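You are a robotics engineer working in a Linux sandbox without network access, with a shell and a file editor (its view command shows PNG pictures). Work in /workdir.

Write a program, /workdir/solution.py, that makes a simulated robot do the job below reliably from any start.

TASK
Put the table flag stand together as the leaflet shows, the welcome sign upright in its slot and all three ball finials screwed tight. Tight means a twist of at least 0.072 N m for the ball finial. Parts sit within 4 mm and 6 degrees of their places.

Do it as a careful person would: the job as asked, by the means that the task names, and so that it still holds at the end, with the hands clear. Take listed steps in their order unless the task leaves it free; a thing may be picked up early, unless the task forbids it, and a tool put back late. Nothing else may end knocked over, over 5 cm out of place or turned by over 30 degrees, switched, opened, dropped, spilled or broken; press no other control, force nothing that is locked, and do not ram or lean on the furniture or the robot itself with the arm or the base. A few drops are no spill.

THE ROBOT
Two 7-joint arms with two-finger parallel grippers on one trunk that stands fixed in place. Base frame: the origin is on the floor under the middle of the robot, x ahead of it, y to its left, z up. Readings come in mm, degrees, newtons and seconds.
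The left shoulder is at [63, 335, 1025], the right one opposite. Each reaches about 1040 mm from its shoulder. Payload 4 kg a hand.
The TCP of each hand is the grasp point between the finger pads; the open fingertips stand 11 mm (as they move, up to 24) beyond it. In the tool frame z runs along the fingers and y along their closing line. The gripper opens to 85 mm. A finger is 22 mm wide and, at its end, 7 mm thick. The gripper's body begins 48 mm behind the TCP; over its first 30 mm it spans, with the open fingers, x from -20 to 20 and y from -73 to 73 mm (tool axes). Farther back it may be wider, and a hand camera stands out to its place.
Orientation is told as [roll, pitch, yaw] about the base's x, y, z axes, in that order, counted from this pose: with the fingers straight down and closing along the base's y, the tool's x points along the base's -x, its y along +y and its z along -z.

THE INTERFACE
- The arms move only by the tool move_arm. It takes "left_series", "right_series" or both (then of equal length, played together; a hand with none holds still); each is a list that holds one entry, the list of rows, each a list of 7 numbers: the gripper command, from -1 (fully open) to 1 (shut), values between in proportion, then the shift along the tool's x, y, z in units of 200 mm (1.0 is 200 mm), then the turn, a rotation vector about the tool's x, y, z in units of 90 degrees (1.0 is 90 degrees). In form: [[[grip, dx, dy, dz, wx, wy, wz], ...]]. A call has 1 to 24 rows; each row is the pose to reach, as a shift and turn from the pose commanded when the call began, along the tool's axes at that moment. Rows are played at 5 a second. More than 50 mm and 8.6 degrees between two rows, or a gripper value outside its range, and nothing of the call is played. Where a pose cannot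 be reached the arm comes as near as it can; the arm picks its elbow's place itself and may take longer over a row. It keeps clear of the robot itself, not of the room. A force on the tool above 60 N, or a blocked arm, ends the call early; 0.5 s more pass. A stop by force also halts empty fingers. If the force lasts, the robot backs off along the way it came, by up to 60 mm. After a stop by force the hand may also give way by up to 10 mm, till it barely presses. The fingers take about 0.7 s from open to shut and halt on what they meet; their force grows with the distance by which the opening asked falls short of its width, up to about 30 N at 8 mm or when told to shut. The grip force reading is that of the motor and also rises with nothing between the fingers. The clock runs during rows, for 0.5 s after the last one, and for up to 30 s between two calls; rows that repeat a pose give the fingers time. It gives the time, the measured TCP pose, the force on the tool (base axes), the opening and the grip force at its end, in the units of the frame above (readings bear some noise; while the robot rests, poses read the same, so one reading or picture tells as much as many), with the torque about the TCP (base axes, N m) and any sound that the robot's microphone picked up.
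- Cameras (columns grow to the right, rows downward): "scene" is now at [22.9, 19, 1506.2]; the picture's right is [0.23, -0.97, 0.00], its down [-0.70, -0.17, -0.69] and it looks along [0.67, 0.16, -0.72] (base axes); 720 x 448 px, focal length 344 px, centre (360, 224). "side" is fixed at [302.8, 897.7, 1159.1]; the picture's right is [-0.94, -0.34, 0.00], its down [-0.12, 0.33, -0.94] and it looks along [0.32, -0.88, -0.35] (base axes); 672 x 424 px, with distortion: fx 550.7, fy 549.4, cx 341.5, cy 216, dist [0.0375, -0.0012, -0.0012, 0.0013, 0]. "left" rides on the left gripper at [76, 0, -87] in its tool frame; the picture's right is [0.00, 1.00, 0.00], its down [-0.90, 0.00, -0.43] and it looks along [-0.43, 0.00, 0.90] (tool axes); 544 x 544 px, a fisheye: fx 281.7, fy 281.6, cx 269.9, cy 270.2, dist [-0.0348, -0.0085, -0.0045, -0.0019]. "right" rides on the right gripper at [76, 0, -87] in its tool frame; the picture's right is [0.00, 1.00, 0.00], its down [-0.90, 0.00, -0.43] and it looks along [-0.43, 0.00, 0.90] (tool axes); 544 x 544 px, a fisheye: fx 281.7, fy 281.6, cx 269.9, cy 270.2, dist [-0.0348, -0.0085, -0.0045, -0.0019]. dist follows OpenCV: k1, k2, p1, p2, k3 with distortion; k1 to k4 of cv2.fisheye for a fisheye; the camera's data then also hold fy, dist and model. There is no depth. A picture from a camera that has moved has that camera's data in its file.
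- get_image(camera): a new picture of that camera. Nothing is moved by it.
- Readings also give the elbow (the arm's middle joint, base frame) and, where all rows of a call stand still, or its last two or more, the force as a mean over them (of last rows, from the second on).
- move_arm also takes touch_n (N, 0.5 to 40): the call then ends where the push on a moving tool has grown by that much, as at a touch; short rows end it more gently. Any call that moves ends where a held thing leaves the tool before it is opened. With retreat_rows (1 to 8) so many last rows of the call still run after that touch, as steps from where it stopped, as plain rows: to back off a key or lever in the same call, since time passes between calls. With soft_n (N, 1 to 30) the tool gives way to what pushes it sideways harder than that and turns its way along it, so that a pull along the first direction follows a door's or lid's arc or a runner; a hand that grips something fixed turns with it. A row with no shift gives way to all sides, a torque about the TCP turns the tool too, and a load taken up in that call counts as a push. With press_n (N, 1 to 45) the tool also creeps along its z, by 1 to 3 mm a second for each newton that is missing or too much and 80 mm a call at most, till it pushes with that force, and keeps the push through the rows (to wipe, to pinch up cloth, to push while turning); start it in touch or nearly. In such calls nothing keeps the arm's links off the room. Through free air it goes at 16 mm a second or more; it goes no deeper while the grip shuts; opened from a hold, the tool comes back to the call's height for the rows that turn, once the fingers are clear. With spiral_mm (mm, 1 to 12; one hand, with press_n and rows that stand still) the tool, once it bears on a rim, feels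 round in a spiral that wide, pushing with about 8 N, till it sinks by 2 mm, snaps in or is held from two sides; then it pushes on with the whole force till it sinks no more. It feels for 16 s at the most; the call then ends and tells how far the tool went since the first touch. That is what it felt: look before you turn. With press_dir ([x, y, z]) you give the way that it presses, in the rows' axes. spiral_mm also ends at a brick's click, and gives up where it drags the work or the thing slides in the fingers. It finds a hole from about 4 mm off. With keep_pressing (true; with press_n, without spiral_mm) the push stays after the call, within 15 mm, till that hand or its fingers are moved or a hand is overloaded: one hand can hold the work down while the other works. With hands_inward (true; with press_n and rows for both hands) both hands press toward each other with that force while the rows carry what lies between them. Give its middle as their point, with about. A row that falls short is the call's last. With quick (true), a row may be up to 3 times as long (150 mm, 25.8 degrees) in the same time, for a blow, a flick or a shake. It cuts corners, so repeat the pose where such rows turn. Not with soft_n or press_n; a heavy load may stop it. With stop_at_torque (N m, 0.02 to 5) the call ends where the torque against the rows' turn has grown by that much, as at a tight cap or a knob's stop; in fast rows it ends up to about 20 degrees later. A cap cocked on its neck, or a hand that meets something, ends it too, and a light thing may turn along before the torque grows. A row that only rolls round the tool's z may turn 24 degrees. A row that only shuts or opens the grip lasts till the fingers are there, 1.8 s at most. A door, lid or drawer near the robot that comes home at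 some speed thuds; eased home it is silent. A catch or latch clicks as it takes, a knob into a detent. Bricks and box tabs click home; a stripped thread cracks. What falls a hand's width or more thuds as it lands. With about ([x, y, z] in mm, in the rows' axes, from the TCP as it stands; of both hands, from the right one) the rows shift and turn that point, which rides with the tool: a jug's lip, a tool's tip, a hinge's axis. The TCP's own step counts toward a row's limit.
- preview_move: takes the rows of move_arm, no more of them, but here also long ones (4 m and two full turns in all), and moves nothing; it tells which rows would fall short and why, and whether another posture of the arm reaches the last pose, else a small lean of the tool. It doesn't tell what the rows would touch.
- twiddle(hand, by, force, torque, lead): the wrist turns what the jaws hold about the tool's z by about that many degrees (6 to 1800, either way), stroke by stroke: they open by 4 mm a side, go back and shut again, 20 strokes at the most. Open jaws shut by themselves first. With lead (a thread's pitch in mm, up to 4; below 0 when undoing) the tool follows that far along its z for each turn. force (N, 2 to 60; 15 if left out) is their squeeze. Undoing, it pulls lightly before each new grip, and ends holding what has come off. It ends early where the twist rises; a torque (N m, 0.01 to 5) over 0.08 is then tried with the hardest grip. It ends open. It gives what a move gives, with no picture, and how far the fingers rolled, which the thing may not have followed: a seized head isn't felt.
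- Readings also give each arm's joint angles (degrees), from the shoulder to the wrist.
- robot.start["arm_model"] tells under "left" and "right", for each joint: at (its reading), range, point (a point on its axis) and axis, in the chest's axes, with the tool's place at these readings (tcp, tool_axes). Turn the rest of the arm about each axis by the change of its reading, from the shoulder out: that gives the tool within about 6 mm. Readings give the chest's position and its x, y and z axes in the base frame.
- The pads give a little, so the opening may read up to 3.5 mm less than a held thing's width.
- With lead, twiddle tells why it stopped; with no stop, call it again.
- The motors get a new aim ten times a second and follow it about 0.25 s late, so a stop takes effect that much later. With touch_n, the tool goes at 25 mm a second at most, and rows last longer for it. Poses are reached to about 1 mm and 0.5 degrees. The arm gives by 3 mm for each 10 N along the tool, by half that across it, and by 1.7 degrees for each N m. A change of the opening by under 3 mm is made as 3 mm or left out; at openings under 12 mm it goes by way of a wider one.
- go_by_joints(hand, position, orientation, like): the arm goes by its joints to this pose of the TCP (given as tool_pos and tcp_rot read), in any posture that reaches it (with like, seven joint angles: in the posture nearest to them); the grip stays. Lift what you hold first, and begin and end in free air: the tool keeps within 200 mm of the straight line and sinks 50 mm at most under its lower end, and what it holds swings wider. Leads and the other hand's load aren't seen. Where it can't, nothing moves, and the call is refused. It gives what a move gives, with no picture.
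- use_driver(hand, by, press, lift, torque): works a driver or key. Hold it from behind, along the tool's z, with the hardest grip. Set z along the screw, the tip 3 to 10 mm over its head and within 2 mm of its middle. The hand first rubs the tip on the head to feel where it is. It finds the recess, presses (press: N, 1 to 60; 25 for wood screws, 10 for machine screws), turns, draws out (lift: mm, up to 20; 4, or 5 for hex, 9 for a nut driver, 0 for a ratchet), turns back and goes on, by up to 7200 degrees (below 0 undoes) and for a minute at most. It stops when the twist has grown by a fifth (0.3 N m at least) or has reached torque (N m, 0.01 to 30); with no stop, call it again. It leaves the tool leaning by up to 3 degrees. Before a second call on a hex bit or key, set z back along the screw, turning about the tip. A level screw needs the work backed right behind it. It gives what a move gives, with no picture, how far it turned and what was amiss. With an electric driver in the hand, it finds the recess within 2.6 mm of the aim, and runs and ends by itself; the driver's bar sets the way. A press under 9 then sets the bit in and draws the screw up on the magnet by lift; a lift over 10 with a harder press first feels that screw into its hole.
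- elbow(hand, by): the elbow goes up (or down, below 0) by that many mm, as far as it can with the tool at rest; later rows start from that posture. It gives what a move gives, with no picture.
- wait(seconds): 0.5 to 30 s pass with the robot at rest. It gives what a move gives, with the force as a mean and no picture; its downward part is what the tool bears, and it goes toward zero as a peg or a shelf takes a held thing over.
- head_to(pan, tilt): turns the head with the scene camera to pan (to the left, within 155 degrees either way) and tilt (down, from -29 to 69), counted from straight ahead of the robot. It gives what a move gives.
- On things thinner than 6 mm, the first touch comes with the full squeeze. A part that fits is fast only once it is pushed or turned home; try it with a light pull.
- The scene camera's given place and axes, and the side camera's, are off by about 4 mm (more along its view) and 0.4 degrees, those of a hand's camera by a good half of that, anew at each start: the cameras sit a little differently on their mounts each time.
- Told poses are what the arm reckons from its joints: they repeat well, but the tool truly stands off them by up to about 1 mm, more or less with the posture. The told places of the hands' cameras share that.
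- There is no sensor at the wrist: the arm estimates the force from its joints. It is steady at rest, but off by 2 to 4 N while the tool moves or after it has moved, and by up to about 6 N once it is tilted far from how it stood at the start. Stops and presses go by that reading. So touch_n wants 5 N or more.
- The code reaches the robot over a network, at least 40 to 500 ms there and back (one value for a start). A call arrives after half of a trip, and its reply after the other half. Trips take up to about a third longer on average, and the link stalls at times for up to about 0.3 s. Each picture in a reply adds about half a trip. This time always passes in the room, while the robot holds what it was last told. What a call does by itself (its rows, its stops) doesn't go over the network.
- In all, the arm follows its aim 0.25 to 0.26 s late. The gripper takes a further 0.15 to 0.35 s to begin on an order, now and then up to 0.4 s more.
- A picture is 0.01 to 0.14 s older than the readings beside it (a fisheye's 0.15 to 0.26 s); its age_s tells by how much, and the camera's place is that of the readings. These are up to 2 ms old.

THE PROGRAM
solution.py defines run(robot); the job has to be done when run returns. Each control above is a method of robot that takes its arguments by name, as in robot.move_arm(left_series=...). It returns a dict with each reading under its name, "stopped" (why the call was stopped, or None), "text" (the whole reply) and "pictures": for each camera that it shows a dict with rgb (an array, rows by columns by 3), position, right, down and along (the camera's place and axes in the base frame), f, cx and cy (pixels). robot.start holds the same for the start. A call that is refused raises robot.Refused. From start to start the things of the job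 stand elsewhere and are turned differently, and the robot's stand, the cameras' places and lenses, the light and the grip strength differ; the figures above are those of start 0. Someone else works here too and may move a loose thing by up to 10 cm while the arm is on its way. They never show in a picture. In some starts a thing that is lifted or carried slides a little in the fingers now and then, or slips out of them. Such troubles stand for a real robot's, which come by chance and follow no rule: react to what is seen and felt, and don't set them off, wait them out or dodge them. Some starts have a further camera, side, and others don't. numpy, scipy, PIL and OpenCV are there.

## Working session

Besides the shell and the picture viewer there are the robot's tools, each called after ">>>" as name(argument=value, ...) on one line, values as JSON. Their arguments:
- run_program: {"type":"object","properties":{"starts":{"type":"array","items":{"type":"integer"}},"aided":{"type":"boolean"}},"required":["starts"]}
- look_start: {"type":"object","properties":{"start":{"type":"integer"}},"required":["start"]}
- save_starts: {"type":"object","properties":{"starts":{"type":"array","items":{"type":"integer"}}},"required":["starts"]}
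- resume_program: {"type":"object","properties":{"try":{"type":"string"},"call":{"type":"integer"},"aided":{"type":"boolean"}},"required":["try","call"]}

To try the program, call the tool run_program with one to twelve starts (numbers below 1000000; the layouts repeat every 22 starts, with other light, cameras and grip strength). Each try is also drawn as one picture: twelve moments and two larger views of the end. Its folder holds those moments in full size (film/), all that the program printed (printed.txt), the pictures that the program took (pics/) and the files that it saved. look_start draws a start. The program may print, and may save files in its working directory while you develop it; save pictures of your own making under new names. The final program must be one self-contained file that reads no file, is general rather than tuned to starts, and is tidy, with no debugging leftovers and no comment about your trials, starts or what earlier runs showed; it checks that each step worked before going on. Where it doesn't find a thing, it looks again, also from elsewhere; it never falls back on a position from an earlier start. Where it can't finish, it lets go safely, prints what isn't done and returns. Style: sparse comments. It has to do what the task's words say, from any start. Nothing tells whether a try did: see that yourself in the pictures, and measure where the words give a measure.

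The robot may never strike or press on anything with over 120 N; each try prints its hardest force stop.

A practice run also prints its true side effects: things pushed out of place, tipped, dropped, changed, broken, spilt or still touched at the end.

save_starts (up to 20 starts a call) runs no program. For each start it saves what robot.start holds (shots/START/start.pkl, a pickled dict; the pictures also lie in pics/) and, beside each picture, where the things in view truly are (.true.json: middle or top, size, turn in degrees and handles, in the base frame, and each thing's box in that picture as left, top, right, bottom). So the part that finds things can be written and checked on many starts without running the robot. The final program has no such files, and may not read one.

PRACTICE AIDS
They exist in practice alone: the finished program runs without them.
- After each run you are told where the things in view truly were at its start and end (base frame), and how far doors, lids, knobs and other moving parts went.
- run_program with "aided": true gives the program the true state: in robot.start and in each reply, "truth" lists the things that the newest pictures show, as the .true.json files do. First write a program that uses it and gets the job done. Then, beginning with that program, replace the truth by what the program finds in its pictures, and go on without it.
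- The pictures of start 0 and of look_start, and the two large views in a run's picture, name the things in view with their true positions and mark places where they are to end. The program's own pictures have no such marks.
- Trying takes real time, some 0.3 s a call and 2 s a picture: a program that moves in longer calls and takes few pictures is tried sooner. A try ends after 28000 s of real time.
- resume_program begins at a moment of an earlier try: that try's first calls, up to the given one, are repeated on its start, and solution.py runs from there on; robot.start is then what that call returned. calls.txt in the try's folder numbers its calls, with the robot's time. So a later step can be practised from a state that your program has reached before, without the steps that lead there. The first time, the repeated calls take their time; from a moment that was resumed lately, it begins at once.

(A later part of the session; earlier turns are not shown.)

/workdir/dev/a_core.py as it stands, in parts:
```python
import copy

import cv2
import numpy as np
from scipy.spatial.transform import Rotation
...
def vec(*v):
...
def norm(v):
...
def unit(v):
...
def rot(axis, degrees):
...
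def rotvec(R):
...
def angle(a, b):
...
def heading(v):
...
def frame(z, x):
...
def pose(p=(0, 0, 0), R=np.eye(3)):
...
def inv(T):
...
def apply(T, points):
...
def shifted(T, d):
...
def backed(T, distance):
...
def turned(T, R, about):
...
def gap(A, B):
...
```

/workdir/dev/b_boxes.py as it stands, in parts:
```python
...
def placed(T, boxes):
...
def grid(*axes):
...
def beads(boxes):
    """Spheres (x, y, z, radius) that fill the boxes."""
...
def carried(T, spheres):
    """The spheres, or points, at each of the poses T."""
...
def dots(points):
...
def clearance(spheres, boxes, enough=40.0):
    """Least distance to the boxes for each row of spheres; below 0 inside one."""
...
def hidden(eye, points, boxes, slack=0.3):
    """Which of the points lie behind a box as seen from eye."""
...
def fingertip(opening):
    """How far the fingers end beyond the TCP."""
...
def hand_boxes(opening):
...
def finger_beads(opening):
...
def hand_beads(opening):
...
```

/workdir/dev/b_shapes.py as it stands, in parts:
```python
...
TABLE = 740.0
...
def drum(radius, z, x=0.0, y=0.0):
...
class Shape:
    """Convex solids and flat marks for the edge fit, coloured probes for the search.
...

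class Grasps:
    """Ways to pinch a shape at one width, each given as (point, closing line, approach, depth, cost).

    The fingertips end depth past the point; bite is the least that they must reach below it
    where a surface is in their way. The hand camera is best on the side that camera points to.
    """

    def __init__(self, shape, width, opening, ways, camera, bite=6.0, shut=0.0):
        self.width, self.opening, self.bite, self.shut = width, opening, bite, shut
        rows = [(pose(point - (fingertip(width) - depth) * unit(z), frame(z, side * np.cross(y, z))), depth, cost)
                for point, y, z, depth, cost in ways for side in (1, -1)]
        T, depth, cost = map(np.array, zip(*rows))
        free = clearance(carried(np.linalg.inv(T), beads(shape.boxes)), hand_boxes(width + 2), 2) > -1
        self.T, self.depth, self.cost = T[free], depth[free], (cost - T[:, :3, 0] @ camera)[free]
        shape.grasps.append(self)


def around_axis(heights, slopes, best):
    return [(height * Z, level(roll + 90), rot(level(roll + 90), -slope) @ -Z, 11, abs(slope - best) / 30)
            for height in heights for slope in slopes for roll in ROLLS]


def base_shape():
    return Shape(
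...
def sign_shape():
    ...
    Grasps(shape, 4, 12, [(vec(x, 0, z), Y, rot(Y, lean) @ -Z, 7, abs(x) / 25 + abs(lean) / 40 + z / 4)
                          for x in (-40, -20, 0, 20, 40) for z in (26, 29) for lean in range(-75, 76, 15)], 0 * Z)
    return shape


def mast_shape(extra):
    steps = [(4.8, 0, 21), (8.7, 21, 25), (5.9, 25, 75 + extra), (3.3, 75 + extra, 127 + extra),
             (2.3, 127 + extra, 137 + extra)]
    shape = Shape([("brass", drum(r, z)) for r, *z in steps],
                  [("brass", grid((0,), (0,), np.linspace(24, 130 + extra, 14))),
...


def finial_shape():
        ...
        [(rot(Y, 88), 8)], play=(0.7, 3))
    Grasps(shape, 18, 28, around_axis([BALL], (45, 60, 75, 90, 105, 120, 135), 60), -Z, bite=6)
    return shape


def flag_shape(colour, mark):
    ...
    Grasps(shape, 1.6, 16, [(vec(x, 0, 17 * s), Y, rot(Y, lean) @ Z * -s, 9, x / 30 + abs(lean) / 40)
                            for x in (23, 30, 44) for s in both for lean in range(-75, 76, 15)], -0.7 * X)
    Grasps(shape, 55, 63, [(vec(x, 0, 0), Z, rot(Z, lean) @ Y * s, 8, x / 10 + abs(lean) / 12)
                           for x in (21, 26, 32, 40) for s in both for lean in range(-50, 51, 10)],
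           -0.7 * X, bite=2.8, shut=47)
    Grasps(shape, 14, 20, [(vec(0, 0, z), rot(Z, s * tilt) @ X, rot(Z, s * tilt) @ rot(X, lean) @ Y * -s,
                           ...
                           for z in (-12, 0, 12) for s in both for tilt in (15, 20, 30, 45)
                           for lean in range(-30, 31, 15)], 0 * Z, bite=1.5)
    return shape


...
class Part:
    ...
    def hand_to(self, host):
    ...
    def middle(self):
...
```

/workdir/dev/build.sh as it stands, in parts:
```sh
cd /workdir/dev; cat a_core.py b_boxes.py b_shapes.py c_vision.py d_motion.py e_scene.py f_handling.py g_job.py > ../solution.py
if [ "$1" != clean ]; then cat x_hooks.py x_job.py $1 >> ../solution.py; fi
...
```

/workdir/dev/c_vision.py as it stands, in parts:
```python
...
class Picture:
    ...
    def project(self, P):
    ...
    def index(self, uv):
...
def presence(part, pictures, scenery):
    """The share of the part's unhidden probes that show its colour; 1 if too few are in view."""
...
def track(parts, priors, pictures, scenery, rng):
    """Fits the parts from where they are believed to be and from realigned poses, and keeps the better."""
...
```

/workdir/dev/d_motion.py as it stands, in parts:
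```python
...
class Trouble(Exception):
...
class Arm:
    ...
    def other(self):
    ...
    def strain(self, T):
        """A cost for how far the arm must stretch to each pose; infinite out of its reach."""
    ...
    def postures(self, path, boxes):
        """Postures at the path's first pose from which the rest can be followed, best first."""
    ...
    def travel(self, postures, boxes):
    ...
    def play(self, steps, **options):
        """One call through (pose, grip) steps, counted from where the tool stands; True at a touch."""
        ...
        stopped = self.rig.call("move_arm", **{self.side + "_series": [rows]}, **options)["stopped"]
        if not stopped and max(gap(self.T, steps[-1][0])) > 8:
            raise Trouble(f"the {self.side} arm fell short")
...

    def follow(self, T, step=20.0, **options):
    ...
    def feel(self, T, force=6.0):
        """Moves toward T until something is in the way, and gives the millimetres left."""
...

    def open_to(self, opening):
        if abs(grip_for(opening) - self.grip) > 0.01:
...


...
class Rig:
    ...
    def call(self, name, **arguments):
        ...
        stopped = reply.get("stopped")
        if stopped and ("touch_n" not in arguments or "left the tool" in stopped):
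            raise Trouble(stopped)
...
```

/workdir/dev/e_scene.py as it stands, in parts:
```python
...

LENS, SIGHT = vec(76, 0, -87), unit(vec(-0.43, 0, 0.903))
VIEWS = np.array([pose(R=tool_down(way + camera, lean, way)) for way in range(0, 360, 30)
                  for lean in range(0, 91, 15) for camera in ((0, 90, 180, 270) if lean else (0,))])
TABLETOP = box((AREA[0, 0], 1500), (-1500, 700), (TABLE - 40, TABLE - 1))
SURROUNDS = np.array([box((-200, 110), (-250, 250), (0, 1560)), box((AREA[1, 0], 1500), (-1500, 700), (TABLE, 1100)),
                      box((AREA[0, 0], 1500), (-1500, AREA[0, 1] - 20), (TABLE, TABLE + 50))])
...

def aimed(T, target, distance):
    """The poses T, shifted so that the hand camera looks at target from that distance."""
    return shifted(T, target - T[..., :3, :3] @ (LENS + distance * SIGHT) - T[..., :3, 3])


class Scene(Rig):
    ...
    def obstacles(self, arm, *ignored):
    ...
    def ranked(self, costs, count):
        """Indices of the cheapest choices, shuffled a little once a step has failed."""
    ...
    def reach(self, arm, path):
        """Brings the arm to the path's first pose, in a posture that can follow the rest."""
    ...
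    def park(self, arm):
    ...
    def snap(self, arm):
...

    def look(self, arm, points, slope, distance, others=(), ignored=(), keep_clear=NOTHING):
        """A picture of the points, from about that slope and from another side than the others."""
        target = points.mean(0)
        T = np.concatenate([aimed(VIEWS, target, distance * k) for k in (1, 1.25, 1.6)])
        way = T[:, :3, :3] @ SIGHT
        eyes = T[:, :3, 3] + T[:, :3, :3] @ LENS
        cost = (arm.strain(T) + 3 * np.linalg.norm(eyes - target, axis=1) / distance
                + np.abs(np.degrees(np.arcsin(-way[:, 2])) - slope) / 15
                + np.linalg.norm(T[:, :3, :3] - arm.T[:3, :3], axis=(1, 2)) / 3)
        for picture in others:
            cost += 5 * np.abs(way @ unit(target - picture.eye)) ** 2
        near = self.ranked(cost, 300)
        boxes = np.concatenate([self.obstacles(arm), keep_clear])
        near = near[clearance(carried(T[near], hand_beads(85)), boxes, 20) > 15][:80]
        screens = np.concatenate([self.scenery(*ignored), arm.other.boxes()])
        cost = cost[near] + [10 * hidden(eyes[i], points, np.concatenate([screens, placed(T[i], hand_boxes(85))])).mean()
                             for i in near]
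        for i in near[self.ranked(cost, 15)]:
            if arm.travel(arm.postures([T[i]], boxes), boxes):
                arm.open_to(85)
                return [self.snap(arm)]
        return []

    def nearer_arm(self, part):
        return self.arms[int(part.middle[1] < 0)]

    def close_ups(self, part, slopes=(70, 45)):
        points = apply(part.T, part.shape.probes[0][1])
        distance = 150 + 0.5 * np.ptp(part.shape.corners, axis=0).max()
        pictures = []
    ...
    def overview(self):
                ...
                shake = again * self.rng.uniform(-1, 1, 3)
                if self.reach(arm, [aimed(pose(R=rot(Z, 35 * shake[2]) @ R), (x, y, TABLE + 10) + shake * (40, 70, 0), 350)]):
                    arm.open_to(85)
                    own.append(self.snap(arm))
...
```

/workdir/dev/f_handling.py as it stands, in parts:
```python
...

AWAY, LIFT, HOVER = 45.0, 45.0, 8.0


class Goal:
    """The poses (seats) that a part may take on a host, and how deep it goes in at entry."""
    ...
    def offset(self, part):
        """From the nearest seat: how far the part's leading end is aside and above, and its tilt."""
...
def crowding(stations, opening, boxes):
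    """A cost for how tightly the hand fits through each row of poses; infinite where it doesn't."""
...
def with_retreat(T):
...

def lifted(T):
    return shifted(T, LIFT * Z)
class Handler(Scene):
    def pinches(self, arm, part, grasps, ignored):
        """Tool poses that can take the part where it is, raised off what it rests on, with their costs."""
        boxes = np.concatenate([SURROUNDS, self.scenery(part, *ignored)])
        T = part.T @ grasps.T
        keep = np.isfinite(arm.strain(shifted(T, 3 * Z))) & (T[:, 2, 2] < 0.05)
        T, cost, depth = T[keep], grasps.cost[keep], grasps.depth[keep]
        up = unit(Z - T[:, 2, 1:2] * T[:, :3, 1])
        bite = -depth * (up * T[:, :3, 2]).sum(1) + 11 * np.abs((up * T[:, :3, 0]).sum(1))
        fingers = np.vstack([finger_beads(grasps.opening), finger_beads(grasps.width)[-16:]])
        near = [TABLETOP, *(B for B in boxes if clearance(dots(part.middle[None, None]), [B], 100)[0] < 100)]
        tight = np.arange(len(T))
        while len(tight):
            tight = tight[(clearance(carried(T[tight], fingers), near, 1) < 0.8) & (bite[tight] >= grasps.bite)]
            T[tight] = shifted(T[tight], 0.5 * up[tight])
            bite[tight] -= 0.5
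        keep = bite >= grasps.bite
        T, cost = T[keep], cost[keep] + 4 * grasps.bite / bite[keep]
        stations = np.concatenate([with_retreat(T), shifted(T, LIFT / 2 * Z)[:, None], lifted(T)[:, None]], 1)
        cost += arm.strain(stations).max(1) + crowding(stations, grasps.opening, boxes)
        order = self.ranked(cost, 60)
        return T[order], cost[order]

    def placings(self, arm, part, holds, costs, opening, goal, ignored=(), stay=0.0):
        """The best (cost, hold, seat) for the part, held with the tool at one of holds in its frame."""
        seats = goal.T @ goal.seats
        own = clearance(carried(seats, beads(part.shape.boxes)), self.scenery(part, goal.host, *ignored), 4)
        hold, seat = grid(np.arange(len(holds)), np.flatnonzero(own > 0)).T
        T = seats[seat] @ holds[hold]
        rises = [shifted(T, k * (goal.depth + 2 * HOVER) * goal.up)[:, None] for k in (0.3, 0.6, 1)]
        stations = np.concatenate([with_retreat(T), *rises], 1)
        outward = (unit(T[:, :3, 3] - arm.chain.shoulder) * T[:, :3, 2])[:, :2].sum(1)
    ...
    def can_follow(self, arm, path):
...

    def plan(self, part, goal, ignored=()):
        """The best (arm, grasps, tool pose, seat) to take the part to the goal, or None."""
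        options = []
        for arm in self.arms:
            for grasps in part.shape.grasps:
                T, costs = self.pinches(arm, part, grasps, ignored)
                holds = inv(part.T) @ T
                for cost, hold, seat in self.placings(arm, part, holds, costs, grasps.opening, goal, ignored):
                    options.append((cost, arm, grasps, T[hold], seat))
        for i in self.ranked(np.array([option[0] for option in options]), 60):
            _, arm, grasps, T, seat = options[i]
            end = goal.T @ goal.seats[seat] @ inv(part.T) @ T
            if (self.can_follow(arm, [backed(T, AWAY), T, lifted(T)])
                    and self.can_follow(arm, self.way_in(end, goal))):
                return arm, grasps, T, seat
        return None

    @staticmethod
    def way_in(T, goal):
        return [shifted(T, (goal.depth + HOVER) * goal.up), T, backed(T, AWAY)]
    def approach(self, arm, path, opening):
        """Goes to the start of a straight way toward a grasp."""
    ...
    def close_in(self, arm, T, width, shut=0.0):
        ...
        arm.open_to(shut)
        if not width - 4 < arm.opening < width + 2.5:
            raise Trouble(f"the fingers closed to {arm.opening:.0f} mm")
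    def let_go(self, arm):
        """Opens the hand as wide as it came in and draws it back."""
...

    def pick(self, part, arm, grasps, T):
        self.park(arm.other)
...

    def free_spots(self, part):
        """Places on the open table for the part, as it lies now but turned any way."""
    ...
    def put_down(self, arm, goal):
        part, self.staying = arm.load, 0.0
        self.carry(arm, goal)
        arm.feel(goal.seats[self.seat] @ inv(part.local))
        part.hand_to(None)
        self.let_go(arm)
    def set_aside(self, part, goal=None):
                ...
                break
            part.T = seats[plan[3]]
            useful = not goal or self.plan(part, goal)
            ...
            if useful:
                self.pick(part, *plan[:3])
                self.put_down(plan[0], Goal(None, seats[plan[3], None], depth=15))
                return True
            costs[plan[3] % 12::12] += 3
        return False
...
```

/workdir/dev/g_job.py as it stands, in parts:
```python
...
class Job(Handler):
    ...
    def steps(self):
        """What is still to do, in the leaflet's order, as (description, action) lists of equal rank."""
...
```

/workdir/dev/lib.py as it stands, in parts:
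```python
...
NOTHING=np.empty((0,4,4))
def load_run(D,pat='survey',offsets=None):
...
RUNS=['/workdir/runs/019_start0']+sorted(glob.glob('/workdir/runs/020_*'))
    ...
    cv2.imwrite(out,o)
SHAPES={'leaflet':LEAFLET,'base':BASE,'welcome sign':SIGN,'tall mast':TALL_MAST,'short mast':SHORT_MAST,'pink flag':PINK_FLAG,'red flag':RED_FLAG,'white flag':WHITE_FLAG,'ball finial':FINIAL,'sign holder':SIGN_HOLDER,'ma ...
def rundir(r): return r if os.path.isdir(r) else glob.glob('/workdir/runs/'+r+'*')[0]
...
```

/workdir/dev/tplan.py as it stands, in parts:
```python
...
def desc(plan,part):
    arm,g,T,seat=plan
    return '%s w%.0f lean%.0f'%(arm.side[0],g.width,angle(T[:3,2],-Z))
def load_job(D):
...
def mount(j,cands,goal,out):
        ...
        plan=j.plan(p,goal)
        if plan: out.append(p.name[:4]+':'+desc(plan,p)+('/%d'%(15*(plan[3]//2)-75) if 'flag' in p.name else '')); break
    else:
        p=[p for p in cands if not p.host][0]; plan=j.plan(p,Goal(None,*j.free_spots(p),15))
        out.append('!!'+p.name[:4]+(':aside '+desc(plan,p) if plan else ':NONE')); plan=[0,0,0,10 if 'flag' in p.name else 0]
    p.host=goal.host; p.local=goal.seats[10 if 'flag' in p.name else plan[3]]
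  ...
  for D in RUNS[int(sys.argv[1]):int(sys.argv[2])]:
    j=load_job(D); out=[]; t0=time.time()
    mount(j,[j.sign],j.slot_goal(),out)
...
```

```bash
cd /workdir/dev && python - <<'E'
s=open('b_shapes.py').read()
a=s.index("class Grasps:"); b=s.index("def around_axis")
s=s[:a]+'''class Grasps:
    """Ways to pinch a shape at one width, each given as (point, closing line, approach, depth, cost).

    The fingertips end depth past the point; bite is the least that they must reach below it
    where a surface is in their way. The hand camera is best on the side that camera points to.
    With a slew, the fingers come in that many degrees askew and turn the thing as they shut.
    """

    def __init__(self, shape, width, opening, ways, camera, bite=6.0, shut=0.0, slews=()):
        self.width, self.opening, self.bite, self.shut, self.slew = width, opening, bite, shut, 0.0
        rows = [(pose(point - (fingertip(width) - depth) * unit(z), frame(z, side * np.cross(y, z))), depth, cost)
                for point, y, z, depth, cost in ways for side in (1, -1)]
        T, depth, cost = map(np.array, zip(*rows))
        free = clearance(carried(np.linalg.inv(T), beads(shape.boxes)), hand_boxes(width + 2), 2) > -1
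        self.T, self.depth, self.cost = T[free], depth[free], (cost - T[:, :3, 0] @ camera)[free]
        shape.grasps.append(self)
        for slew, side in grid(slews, (1, -1)):
            askew = copy.copy(self)
            askew.slew, askew.opening = side * slew, opening + 0.5 * slew
            shape.grasps.append(askew)


'''+s[b:]
s=s.replace("-Z, bite=6)","-Z, slews=(15, 30))")
s=s.replace("for lean in range(-75, 76, 15)], -0.7 * X)","for lean in range(-75, 76, 15)],\n           -0.7 * X, slews=(15, 30))")
s=s.replace("bite=2.8, shut=47)","bite=2.8, shut=47, slews=(15,))")
s=s.replace("0 * Z, bite=1.5)","0 * Z, bite=1.5, slews=(15,))")
s=s.replace('''    steps = [(4.8, 0, 21), (8.7, 21, 25)''','''    steps = [(8.7, 21, 25)''')
s=s.replace('''    shape = Shape([("brass", drum(r, z)) for r, *z in steps],''','''    pin = np.vstack([drum(3.9, [0]), drum(4.7, (1, 21))])
    shape = Shape([("brass", pin)] + [("brass", drum(r, z)) for r, *z in steps],''')
open('b_shapes.py','w').write(s)

s=open('e_scene.py').read()
s=s.replace('''LENS, SIGHT = vec(76, 0, -87), unit(vec(-0.43, 0, 0.903))
''','''LENS, SIGHT = vec(76, 0, -87), unit(vec(-0.43, 0, 0.903))
PAST_FINGERS = [rot(Y, 14) @ SIGHT, rot(Y, 34) @ SIGHT]
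NARROW = 20.0
''')
s=s.replace('''def aimed(T, target, distance):
    """The poses T, shifted so that the hand camera looks at target from that distance."""
    return shifted(T, target - T[..., :3, :3] @ (LENS + distance * SIGHT) - T[..., :3, 3])
''','''def aimed(T, target, sight):
    """The poses T, shifted so that target lies at sight from the hand camera."""
    return shifted(T, target - T[..., :3, :3] @ (LENS + sight) - T[..., :3, 3])
''')
a=s.index("    def look("); b=s.index("    def nearer_arm")
s=s[:a]+'''    def look(self, arm, points, slope, distance, others=(), ignored=(), keep_clear=NOTHING):
        """A picture of the points, from about that slope and from another side than the others."""
        target = points.mean(0)
        T = np.concatenate([aimed(VIEWS, target, k * distance * sight) for k in (1, 1.25, 1.6) for sight in PAST_FINGERS])
        eyes = T[:, :3, 3] + T[:, :3, :3] @ LENS
        way = unit(target - eyes)
        cost = (arm.strain(T) + 3 * np.linalg.norm(eyes - target, axis=1) / distance
                + ((np.degrees(np.arcsin(-way[:, 2])) - slope) / 14) ** 2
                + np.linalg.norm(T[:, :3, :3] - arm.T[:3, :3], axis=(1, 2)) / 3)
        for picture in others:
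            cost += 6 * (way @ unit(target - picture.eye)) ** 2
        near = self.ranked(cost, 500)
        boxes = np.concatenate([self.obstacles(arm), keep_clear])
        near = near[clearance(carried(T[near], hand_beads(NARROW)), boxes, 20) > 15][:120]
        screens = np.concatenate([self.scenery(*ignored), arm.other.boxes()])
        brass = self.scenery(*ignored, *(part for part in self.parts if part not in self.masts + self.finials))
        cost = cost[near] + [10 * hidden(eyes[i], points, screens).mean()
                             + 3 * hidden(eyes[i], 3 * points - 2 * eyes[i], brass).mean() for i in near]
        arm.open_to(NARROW)
        for i in near[self.ranked(cost, 25)]:
            if arm.travel(arm.postures([T[i]], boxes), boxes):
                return [self.snap(arm)]
        return []

'''+s[b:]
s=s.replace('''        distance = 150 + 0.5 * np.ptp''','''        distance = 140 + 0.5 * np.ptp''')
s=s.replace('''                if self.reach(arm, [aimed(pose(R=rot(Z, 35 * shake[2]) @ R), (x, y, TABLE + 10) + shake * (40, 70, 0), 350)]):
''','''                target = (x, y, TABLE + 10) + shake * (40, 70, 0)
                if self.reach(arm, [aimed(pose(R=rot(Z, 35 * shake[2]) @ R), target, 350 * SIGHT)]):
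''')
open('e_scene.py','w').write(s)

s=open('d_motion.py').read()
s=s.replace('''    def open_to(self''','''    def spiral(self, direction):
        """Presses along direction and feels round for the hole."""
        self.follow(shifted(self.T, -2.5 * direction))
        self.play([(self.T, self.grip)] * 3, press_n=8, spiral_mm=3, press_dir=(direction @ self.T[:3, :3]).tolist())

    def open_to(self''')
s=s.replace('''        if not stopped and max(gap(self.T, steps[-1][0])) > 8:''','''        if not (stopped or "press_n" in options) and max(gap(self.T, steps[-1][0])) > 8:''')
s=s.replace('''        if stopped and ("touch_n" not in arguments or "left the tool" in stopped):''','''        if stopped and (not {"touch_n", "spiral_mm"} & set(arguments) or "left the tool" in stopped):''')
open('d_motion.py','w').write(s)

s=open('f_handling.py').read()
a=s.index("    def pinches("); b=s.index("    def placings")
s=s[:a]+'''    def pinches(self, arm, part, grasps, ignored):
        """Tool poses that can take the part where it is, raised off what it rests on, with their holds and costs."""
        boxes = np.concatenate([SURROUNDS, self.scenery(part, *ignored)])
        contact = backed(part.T @ grasps.T, grasps.depth[:, None] - fingertip(grasps.width))[:, :3, 3]
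        slew = rot(Z, grasps.slew)
        lies = shifted(np.tile(pose(R=slew) @ part.T, (len(contact), 1, 1)), contact - contact @ slew.T)
        T = lies @ grasps.T
        keep = np.isfinite(arm.strain(shifted(T, 3 * Z))) & (T[:, 2, 2] < 0.05)
        T, lies, cost, depth = T[keep], lies[keep], grasps.cost[keep] + abs(grasps.slew) / 6, grasps.depth[keep]
        up = unit(Z - T[:, 2, 1:2] * T[:, :3, 1])
        bite = -depth * (up * T[:, :3, 2]).sum(1) + 11 * np.abs((up * T[:, :3, 0]).sum(1))
        fingers = np.vstack([finger_beads(grasps.opening), finger_beads(grasps.width)[-16:]])
        near = [TABLETOP, *(B for B in boxes if clearance(dots(part.middle[None, None]), [B], 100)[0] < 100)]
        tight = np.arange(len(T))
        while len(tight):
            tight = tight[(clearance(carried(T[tight], fingers), near, 1) < 0.8) & (bite[tight] >= grasps.bite)]
            T[tight] = shifted(T[tight], 0.5 * up[tight])
            bite[tight] -= 0.5
        keep = bite >= grasps.bite
        if grasps.slew:
            body = beads(part.shape.boxes)
            keep &= clearance(carried(lies, body), near, 2) > clearance(carried(part.T[None], body), near, 2) - 1.5
            keep &= clearance(carried(np.linalg.inv(T) @ part.T, body), hand_boxes(grasps.opening), 2) > 1.5
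        T, lies, cost = T[keep], lies[keep], cost[keep] + 4 * grasps.bite / bite[keep]
        stations = np.concatenate([with_retreat(T), shifted(T, LIFT / 2 * Z)[:, None], lifted(T)[:, None]], 1)
        cost += arm.strain(stations).max(1) + crowding(stations, grasps.opening, boxes)
        order = self.ranked(cost, 60)
        return T[order], np.linalg.inv(lies[order]) @ T[order], cost[order]

'''+s[b:]
a=s.index("    def plan("); b=s.index("    @staticmethod\n    def way_in")
s=s[:a]+'''    def plan(self, part, goal, ignored=()):
        """The best way to take the part to the goal, or None; straight grasps come before slewed ones."""
        for slew in sorted({abs(grasps.slew) for grasps in part.shape.grasps}):
            plans = []
            for arm, grasps in itertools.product(self.arms, part.shape.grasps):
                if abs(grasps.slew) == slew:
                    T, holds, costs = self.pinches(arm, part, grasps, ignored)
                    plans += [Plan(cost, arm, grasps, T[i], holds[i], seat) for cost, i, seat
                              in self.placings(arm, part, holds, costs, grasps.opening, goal, ignored)]
            for i in self.ranked(np.array([plan.cost for plan in plans]), 60):
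                _, arm, _, T, hold, seat = plans[i]
                if (self.can_follow(arm, [backed(T, AWAY), T, lifted(T)])
                        and self.can_follow(arm, self.way_in(goal.T @ goal.seats[seat] @ hold, goal))):
                    return plans[i]
        return None

'''+s[b:]
s=s.replace('''AWAY, LIFT, HOVER = 45.0, 45.0, 8.0
''','''AWAY, LIFT, HOVER = 45.0, 45.0, 8.0
Plan = namedtuple("Plan", "cost arm grasps T hold seat")
''')
s=s.replace('''        if not width - 4 < arm.opening < width + 2.5:''','''        if not pinched(arm.opening, width):''')
s=s.replace('''def lifted(T):''','''def pinched(opening, width):
    return max(width - 4, 0.45) < opening < width + 3.5


def lifted(T):''')
a=s.index("    def pick("); b=s.index("    def free_spots")
s=s[:a]+'''    def pick(self, part, plan):
        _, arm, grasps, T, hold, _ = plan
        self.park(arm.other)
        self.approach(arm, [T, lifted(T)], grasps.opening)
        before, contact = part.T, backed(T, -15)[:3, 3]
        pictures, scenery = [self.snap(arm)], self.scenery(part)
        if presence(part, pictures, scenery) < 0.3:
            raise Trouble(f"the {part.name} has moved")
        track([part], [(pose(contact), vec(2, 2, 0.3, 0.5, 0.5, 3))], pictures, scenery, self.rng)
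        change = part.T @ inv(before)
        shift = (apply(change, contact) - contact) * (1, 1, 0)
        if norm(shift) > 7:
            raise Trouble(f"the {part.name} has moved")
        T = shifted(turned(T, rot(Z, rotvec(change[:3, :3])[2]), contact), shift)
        self.close_in(arm, T, grasps.width, grasps.shut)
        part.T = T @ inv(hold)
        part.hand_to(arm)
        arm.load, arm.grasps = part, grasps
        arm.follow(lifted(arm.T), 8)
        self.fit_load(arm, [self.snap(arm)])

    def fit_load(self, arm, pictures, host=None):
        """Finds how the part sits in the hand, and with it where the host is."""
        part, scenery = arm.load, self.scenery(arm.load, host)
        if not pinched(arm.opening, arm.grasps.width):
            raise Trouble(f"the {part.name} has left the tool")
        rolls = 8 if part in self.finials else 3
        parts, priors = [part], [(backed(arm.T, -15), vec(2, 0.6, 2, rolls, 8, rolls))]
        if host:
            parts, priors = [host, part], [self.prior(host), *priors]
        track(parts, priors, pictures, scenery, self.rng)
        if presence(part, pictures, self.scenery(part)) < 0.3:
            raise Trouble(f"the {part.name} has left the tool")
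        if host and presence(host, pictures, self.scenery(host)) < 0.3:
            raise Trouble(f"the {host.name} has moved")

    def prior(self, part):
        """How far a part of the stand may be from where it is believed to be."""
        if part is self.base:
            part.T = pose((*part.T[:2, 3], TABLE), frame(Z, part.T[:3, 0]))
            return part.T, vec(2.5, 2.5, 1.2, 0.25, 0.25, 1.2)
        if part in self.masts:
            return part.T @ pose((0, 0, 15)), vec(1.5, 1.5, 1, 1.5, 1.5, 0)
        return part.T, vec(2, 2, 2, 3, 3, 0 if part in self.finials else 8)

    def carry(self, arm, goal, stay=0.0):
        """Brings the held part over one of the goal's seats; gives it, and whether the arm went far."""
        holds = inv(arm.load.local)[None]
        for _, _, seat in self.placings(arm, arm.load, holds, np.zeros(1), arm.way_out, goal, stay=stay):
            path = self.way_in(goal.T @ goal.seats[seat] @ holds[0], goal)
            if max(gap(arm.T, path[0])) < 20:
                arm.follow(path[0], 5)
                return goal.seats[seat], False
            self.park(arm.other)
            if self.reach(arm, path):
                return goal.seats[seat], True
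        raise Trouble(f"the {arm.load.name} can't be placed as it is held")

    def spot(self, arm, goal, seat):
        """Pictures of the held part over its seat, for which the other hand goes where it sees most."""
        pictures, part = [self.snap(arm)], arm.load
        points = np.vstack([apply(goal.T, goal.entry) + rise * goal.up for rise in (1.5, 5)])
        blind = hidden(pictures[0].eye, points, np.concatenate([self.scenery(), arm.boxes()])).mean() >= 0.5
        path = self.way_in(goal.T @ seat @ inv(part.local), goal)
        swept = np.concatenate([placed(T, hand_boxes(arm.way_out)) for T in path])
        slope, ignored = (15, [part, goal.host]) if goal.host in self.masts else (35, [part])
        for _ in range(1 + blind):
            pictures += self.look(arm.other, np.vstack([points, points + 12 * goal.up]), slope, 150,
                                  pictures[int(blind):], ignored, swept)
        return pictures

    def insert(self, arm, goal):
        part = arm.load

        def at(height):
            return shifted(goal.T @ seat, height * goal.up) @ inv(part.local)

        def watch():
            self.fit_load(arm, [self.snap(arm), self.snap(arm.other)], goal.host)
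            return goal.offset(part)

        for attempt in range(8):
            seat, far = self.carry(arm, goal, 4.0 * bool(attempt))
            if far or attempt % 3 == 0:
                self.fit_load(arm, self.spot(arm, goal, seat), goal.host)
            else:
                watch()
            if max(gap(arm.T, at(goal.depth + HOVER))) > 2.5 + attempt / 3:
                continue
            arm.follow(at(goal.depth + 4), 3)
            if arm.feel(at(-1.5)) > 6:
                arm.spiral(-goal.up)
            aside, above, tilt = watch()
            if aside < 1.8 and tilt < 6 and above < min(goal.depth / 2, 3):
                part.host, part.local = goal.host, seat
                self.let_go(arm)
                return self.confirm(part, goal, [self.snap(arm), self.snap(arm.other)])
            arm.feel(shifted(arm.T, (goal.depth + HOVER - above) * goal.up), 10)
        raise Trouble(f"the {part.name} doesn't go in")

    def confirm(self, part, goal, pictures):
        """Checks in the pictures that a placed part sits in its seat."""
        parts = [goal.host, part]
        track(parts, [self.prior(p) for p in parts], pictures, self.scenery(*parts), self.rng)
        aside, above, tilt = goal.offset(part)
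        if presence(part, pictures, self.scenery(part)) < 0.3 or aside > 3 or above > 3 or tilt > 7:
            part.hand_to(None)
            raise Trouble(f"the {part.name} isn't in its place")

'''+s[b:]
s=s.replace('''        part, self.staying = arm.load, 0.0
        self.carry(arm, goal)
        arm.feel(goal.seats[self.seat] @ inv(part.local))
''','''        part = arm.load
        arm.feel(self.carry(arm, goal)[0] @ inv(part.local))
''')
s=s.replace("seats[plan[3]]","seats[plan.seat]").replace("self.pick(part, *plan[:3])","self.pick(part, plan)").replace("self.put_down(plan[0], Goal(None, seats[plan[3], None], depth=15))","self.put_down(plan.arm, Goal(None, seats[plan.seat, None], depth=15))").replace("costs[plan[3] % 12::12]","costs[plan.seat % 12::12]")
open('f_handling.py','w').write(s)
s=open('a_core.py').read()
s=s.replace("import copy\n","import copy\nimport itertools\nfrom collections import namedtuple\n")
open('a_core.py','w').write(s)
s=open('tplan.py').read()
s=s.replace("    arm,g,T,seat=plan\n    return '%s w%.0f lean%.0f'%(arm.side[0],g.width,angle(T[:3,2],-Z))","    _,arm,g,T,_,seat=plan\n    return '%s%.0f/%.0f%s'%(arm.side[0],g.width,angle(T[:3,2],-Z),'s%d'%g.slew if g.slew else '')").replace("plan[3]","plan[5]").replace("plan=[0,0,0,10","plan=[0,0,0,0,0,10").replace("p.name[:4]","p.name[:2]")
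s=s.replace("    j=load_job(D); out","    if D.endswith('28'): continue\n    j=load_job(D); out")
open('tplan.py','w').write(s)
E
grep -rhoE "opening'?:? ?-?0\.[0-9]+" ../runs/0*/printed.txt | sort | uniq -c | head; (python tplan.py 0 7 > /tmp/a.txt 2>&1 & python tplan.py 7 13 > /tmp/b.txt 2>&1; wait; cat /tmp/a.txt /tmp/b.txt)
```

```text
      1 opening: 0.0
t0 6s we:l4/1|sh:l12/45|sh:r12/45|ta:l12/45|!!wh:NONE|pi:l2/30/30|re:l14/32/0|ba:l18/23|[l 18/120]|turn40|ba:l18/34|[l 32/120]|ba:l18/28|[l 25/120]
26 7s we:l4/16|sh:r12/45|sh:r12/45|ta:l12/45|!!wh:aside r14/18|pi:l2/30/15|re:r2/45/0|ba:l18/25|[l 25/120]|turn40|ba:l18/12|[r 40/120]|ba:l18/25|[l 32/120]
30 6s we:l4/15|sh:r12/45|sh:l12/45|ta:l12/45|wh:r2/30/0|pi:r2/46/-60|re:r2/34/0|ba:l18/27|[l 32/120]|turn40|ba:l18/15|[r 32/120]|ba:r18/44|[l 40/120]
31 7s !!we:aside l4/30|sh:r12/45|sh:r12/44|ta:l12/45|wh:r2/60/0|pi:l14/27/0|re:r2/59/0|ba:l18/28|[l 18/150]|turn40|ba:l18/10|[l 32/120]|ba:l18/10|[l 25/120]
33 5s we:l4/16|sh:l12/44|sh:l12/45|ta:l12/45|wh:r55/5/0|pi:l2/30/0|re:r2/45/-30|ba:l18/29|[l 18/120]|turn40|ba:l18/13|[r 40/120]|ba:l18/9|[l 32/120]
34 6s we:r4/15|sh:l12/45|sh:r12/45|ta:l12/45|wh:r2/30/-15|pi:r2/15/0|re:r14/15/0|ba:l18/26|[r 18/150]|turn-40|ba:l18/32s15|[l 18/150]|ba:l18/29|[r 25/120]
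37 7s we:l4/15|sh:l12/45|sh:l12/45|ta:l12/45|wh:r55/5/0|!!pi:NONE|re:l55/25/0|ba:r18/29|[l 18/150]|turn40|ba:l18/28|[l 32/120]|ba:l18/16|[l 32/120]
38 8s we:l4/18|sh:r12/45|sh:l12/46|ta:l12/45|wh:r55/6/0|pi:r2/45s-15/75|re:r2/44/0|ba:l18/30|[l 18/150]|turn40|ba:l18/14|[r 25/120]|!!ba:NONE|[l 32/120]
39 8s we:l4/1|sh:r12/45|sh:l12/45|ta:l12/45|wh:r2/30/75|pi:l2/30/0|re:r55/5/0|ba:r18/27|[l 18/150]|turn40|!!ba:NONE|[l 32/120]|!!ba:NONE|[l 25/120]
40 6s we:l4/1|sh:l12/45|sh:r12/45|ta:l12/45|!!wh:aside l14/32|pi:r14/74/60|re:r2/40/-15|ba:l18/12|[l 18/120]|turn40|ba:r18/34|[l 32/120]|ba:l18/7|[l 25/120]
41 5s we:l4/15|sh:l12/45|sh:l12/45|ta:l12/45|wh:l2/15/0|pi:l2/14/0|re:l55/33/0|ba:l18/22s-30|[l 18/120]|turn-40|ba:l18/31|[l 18/150]|ba:l18/17|[l 18/150]
43 7s !!we:aside r4/44|sh:r12/45|sh:r12/46|ta:l12/45|wh:r55/9/0|pi:r2/30/0|re:r55/9/0|ba:l18/12|[r 25/120]|turn-40|ba:l18/30|[l 18/150]|!!ba:NONE|[l 18/120]
```

```bash
cd /workdir/dev && cat > /tmp/y.py <<'E'
import sys; sys.path.insert(0,'/workdir/dev')
from tplan import *
ims=[]
for tag,names in (('t0',['white flag']),('37',['pink flag']),('38',['ball finial']),('39',['ball finial']),('43',['ball finial','welcome sign']),('31',['welcome sign'])):
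    D=[d for d in RUNS if d.endswith(tag)][0]; j=load_job(D); ps=load_run(D)
    for p in j.parts:
        if p.name in names and (p.name!='ball finial' or p.middle[0]>720):
            plan=j.plan(p,Goal(None,*j.free_spots(p),15))
            print(tag,p.name,p.middle,'x',p.T[:3,0],'z',p.T[:3,2],'base',j.base.middle,heading(j.base.T[:3,0]),'empty-base plan',plan and desc(plan,p), [ (g.width,g.slew,a.side[0],len(j.pinches(a,p,g,())[0])) for g in p.shape.grasps for a in j.arms if len(j.pinches(a,p,g,())[0])])
            q=min(ps,key=lambda q:norm(q.project(p.middle)-q.centre)+1000*(not q.free[q.index(q.project(p.middle))])); ims.append(draw(q,[p],2,(p.middle,100)))
tile(ims,4)
E
python /tmp/y.py
```

```text
t0 white flag [782.28   5.75 766.75] x [-0.09 -0.83  0.54] z [-0.99  0.1  -0.  ] base [753.48 182.18 754.22] -93.86703746833132 empty-base plan l55/33s15 [(55, np.int64(15), 'l', 4)]
37 pink flag [776.36 -29.61 752.4 ] x [-0.76  0.63  0.16] z [ 0.64  0.77 -0.01] base [745.4  139.01 754.67] -84.41059193555736 empty-base plan r55/21s15 [(55, np.int64(15), 'l', 12), (55, np.int64(15), 'r', 12)]
38 ball finial [786.97 -10.76 748.47] x [ 0.14 -0.02 -0.99] z [ 0.95 -0.27  0.14] base [709.03  31.49 755.42] -89.5806314111262 empty-base plan l18/23 [(18, 0.0, 'l', 4), (18, 0.0, 'r', 4), (18, np.int64(15), 'l', 4), (18, np.int64(15), 'r', 4), (18, np.int64(-15), 'l', 2), (18, np.int64(30), 'l', 2), (18, np.int64(30), 'r', 4), (18, np.int64(-30), 'l', 4)]
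39 ball finial [808.97  28.69 748.42] x [ 0.06 -0.03 -1.  ] z [0.86 0.51 0.04] base [720.48 112.78 754.75] -84.5765673006126 empty-base plan r18/32 [(18, 0.0, 'l', 2), (18, 0.0, 'r', 2), (18, np.int64(15), 'r', 2), (18, np.int64(-15), 'l', 2), (18, np.int64(-15), 'r', 2), (18, np.int64(30), 'r', 2), (18, np.int64(-30), 'l', 6), (18, np.int64(-30), 'r', 4)]
39 ball finial [804.62 135.8  747.68] x [ 0.07 -0.   -1.  ] z [-0.96 -0.27 -0.07] base [720.48 112.78 754.75] -84.5765673006126 empty-base plan l18/19 [(18, 0.0, 'l', 4), (18, 0.0, 'r', 2), (18, np.int64(15), 'l', 4), (18, np.int64(15), 'r', 2), (18, np.int64(-15), 'l', 4), (18, np.int64(30), 'l', 4), (18, np.int64(30), 'r', 2), (18, np.int64(-30), 'l', 4)]
43 welcome sign [622.83 170.65 766.04] x [ 0.04 -1.    0.02] z [0.01 0.02 1.  ] base [732.82  85.61 756.32] 86.37982150129235 empty-base plan r4/44 [(4, 0.0, 'l', 60), (4, 0.0, 'r', 60)]
43 ball finial [793.27 257.41 748.19] x [ 0.06 -0.03 -1.  ] z [ 0.85 -0.52  0.07] base [732.82  85.61 756.32] 86.37982150129235 empty-base plan l18/19s-15 [(18, np.int64(-15), 'l', 1), (18, np.int64(30), 'l', 1), (18, np.int64(-30), 'l', 2)]
31 welcome sign [615.22 107.56 765.82] x [ 0.21 -0.98  0.01] z [0.01 0.01 1.  ] base [726.42 119.65 754.94] -89.93685352541476 empty-base plan l4/30 [(4, 0.0, 'l', 60), (4, 0.0, 'r', 60)]
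```

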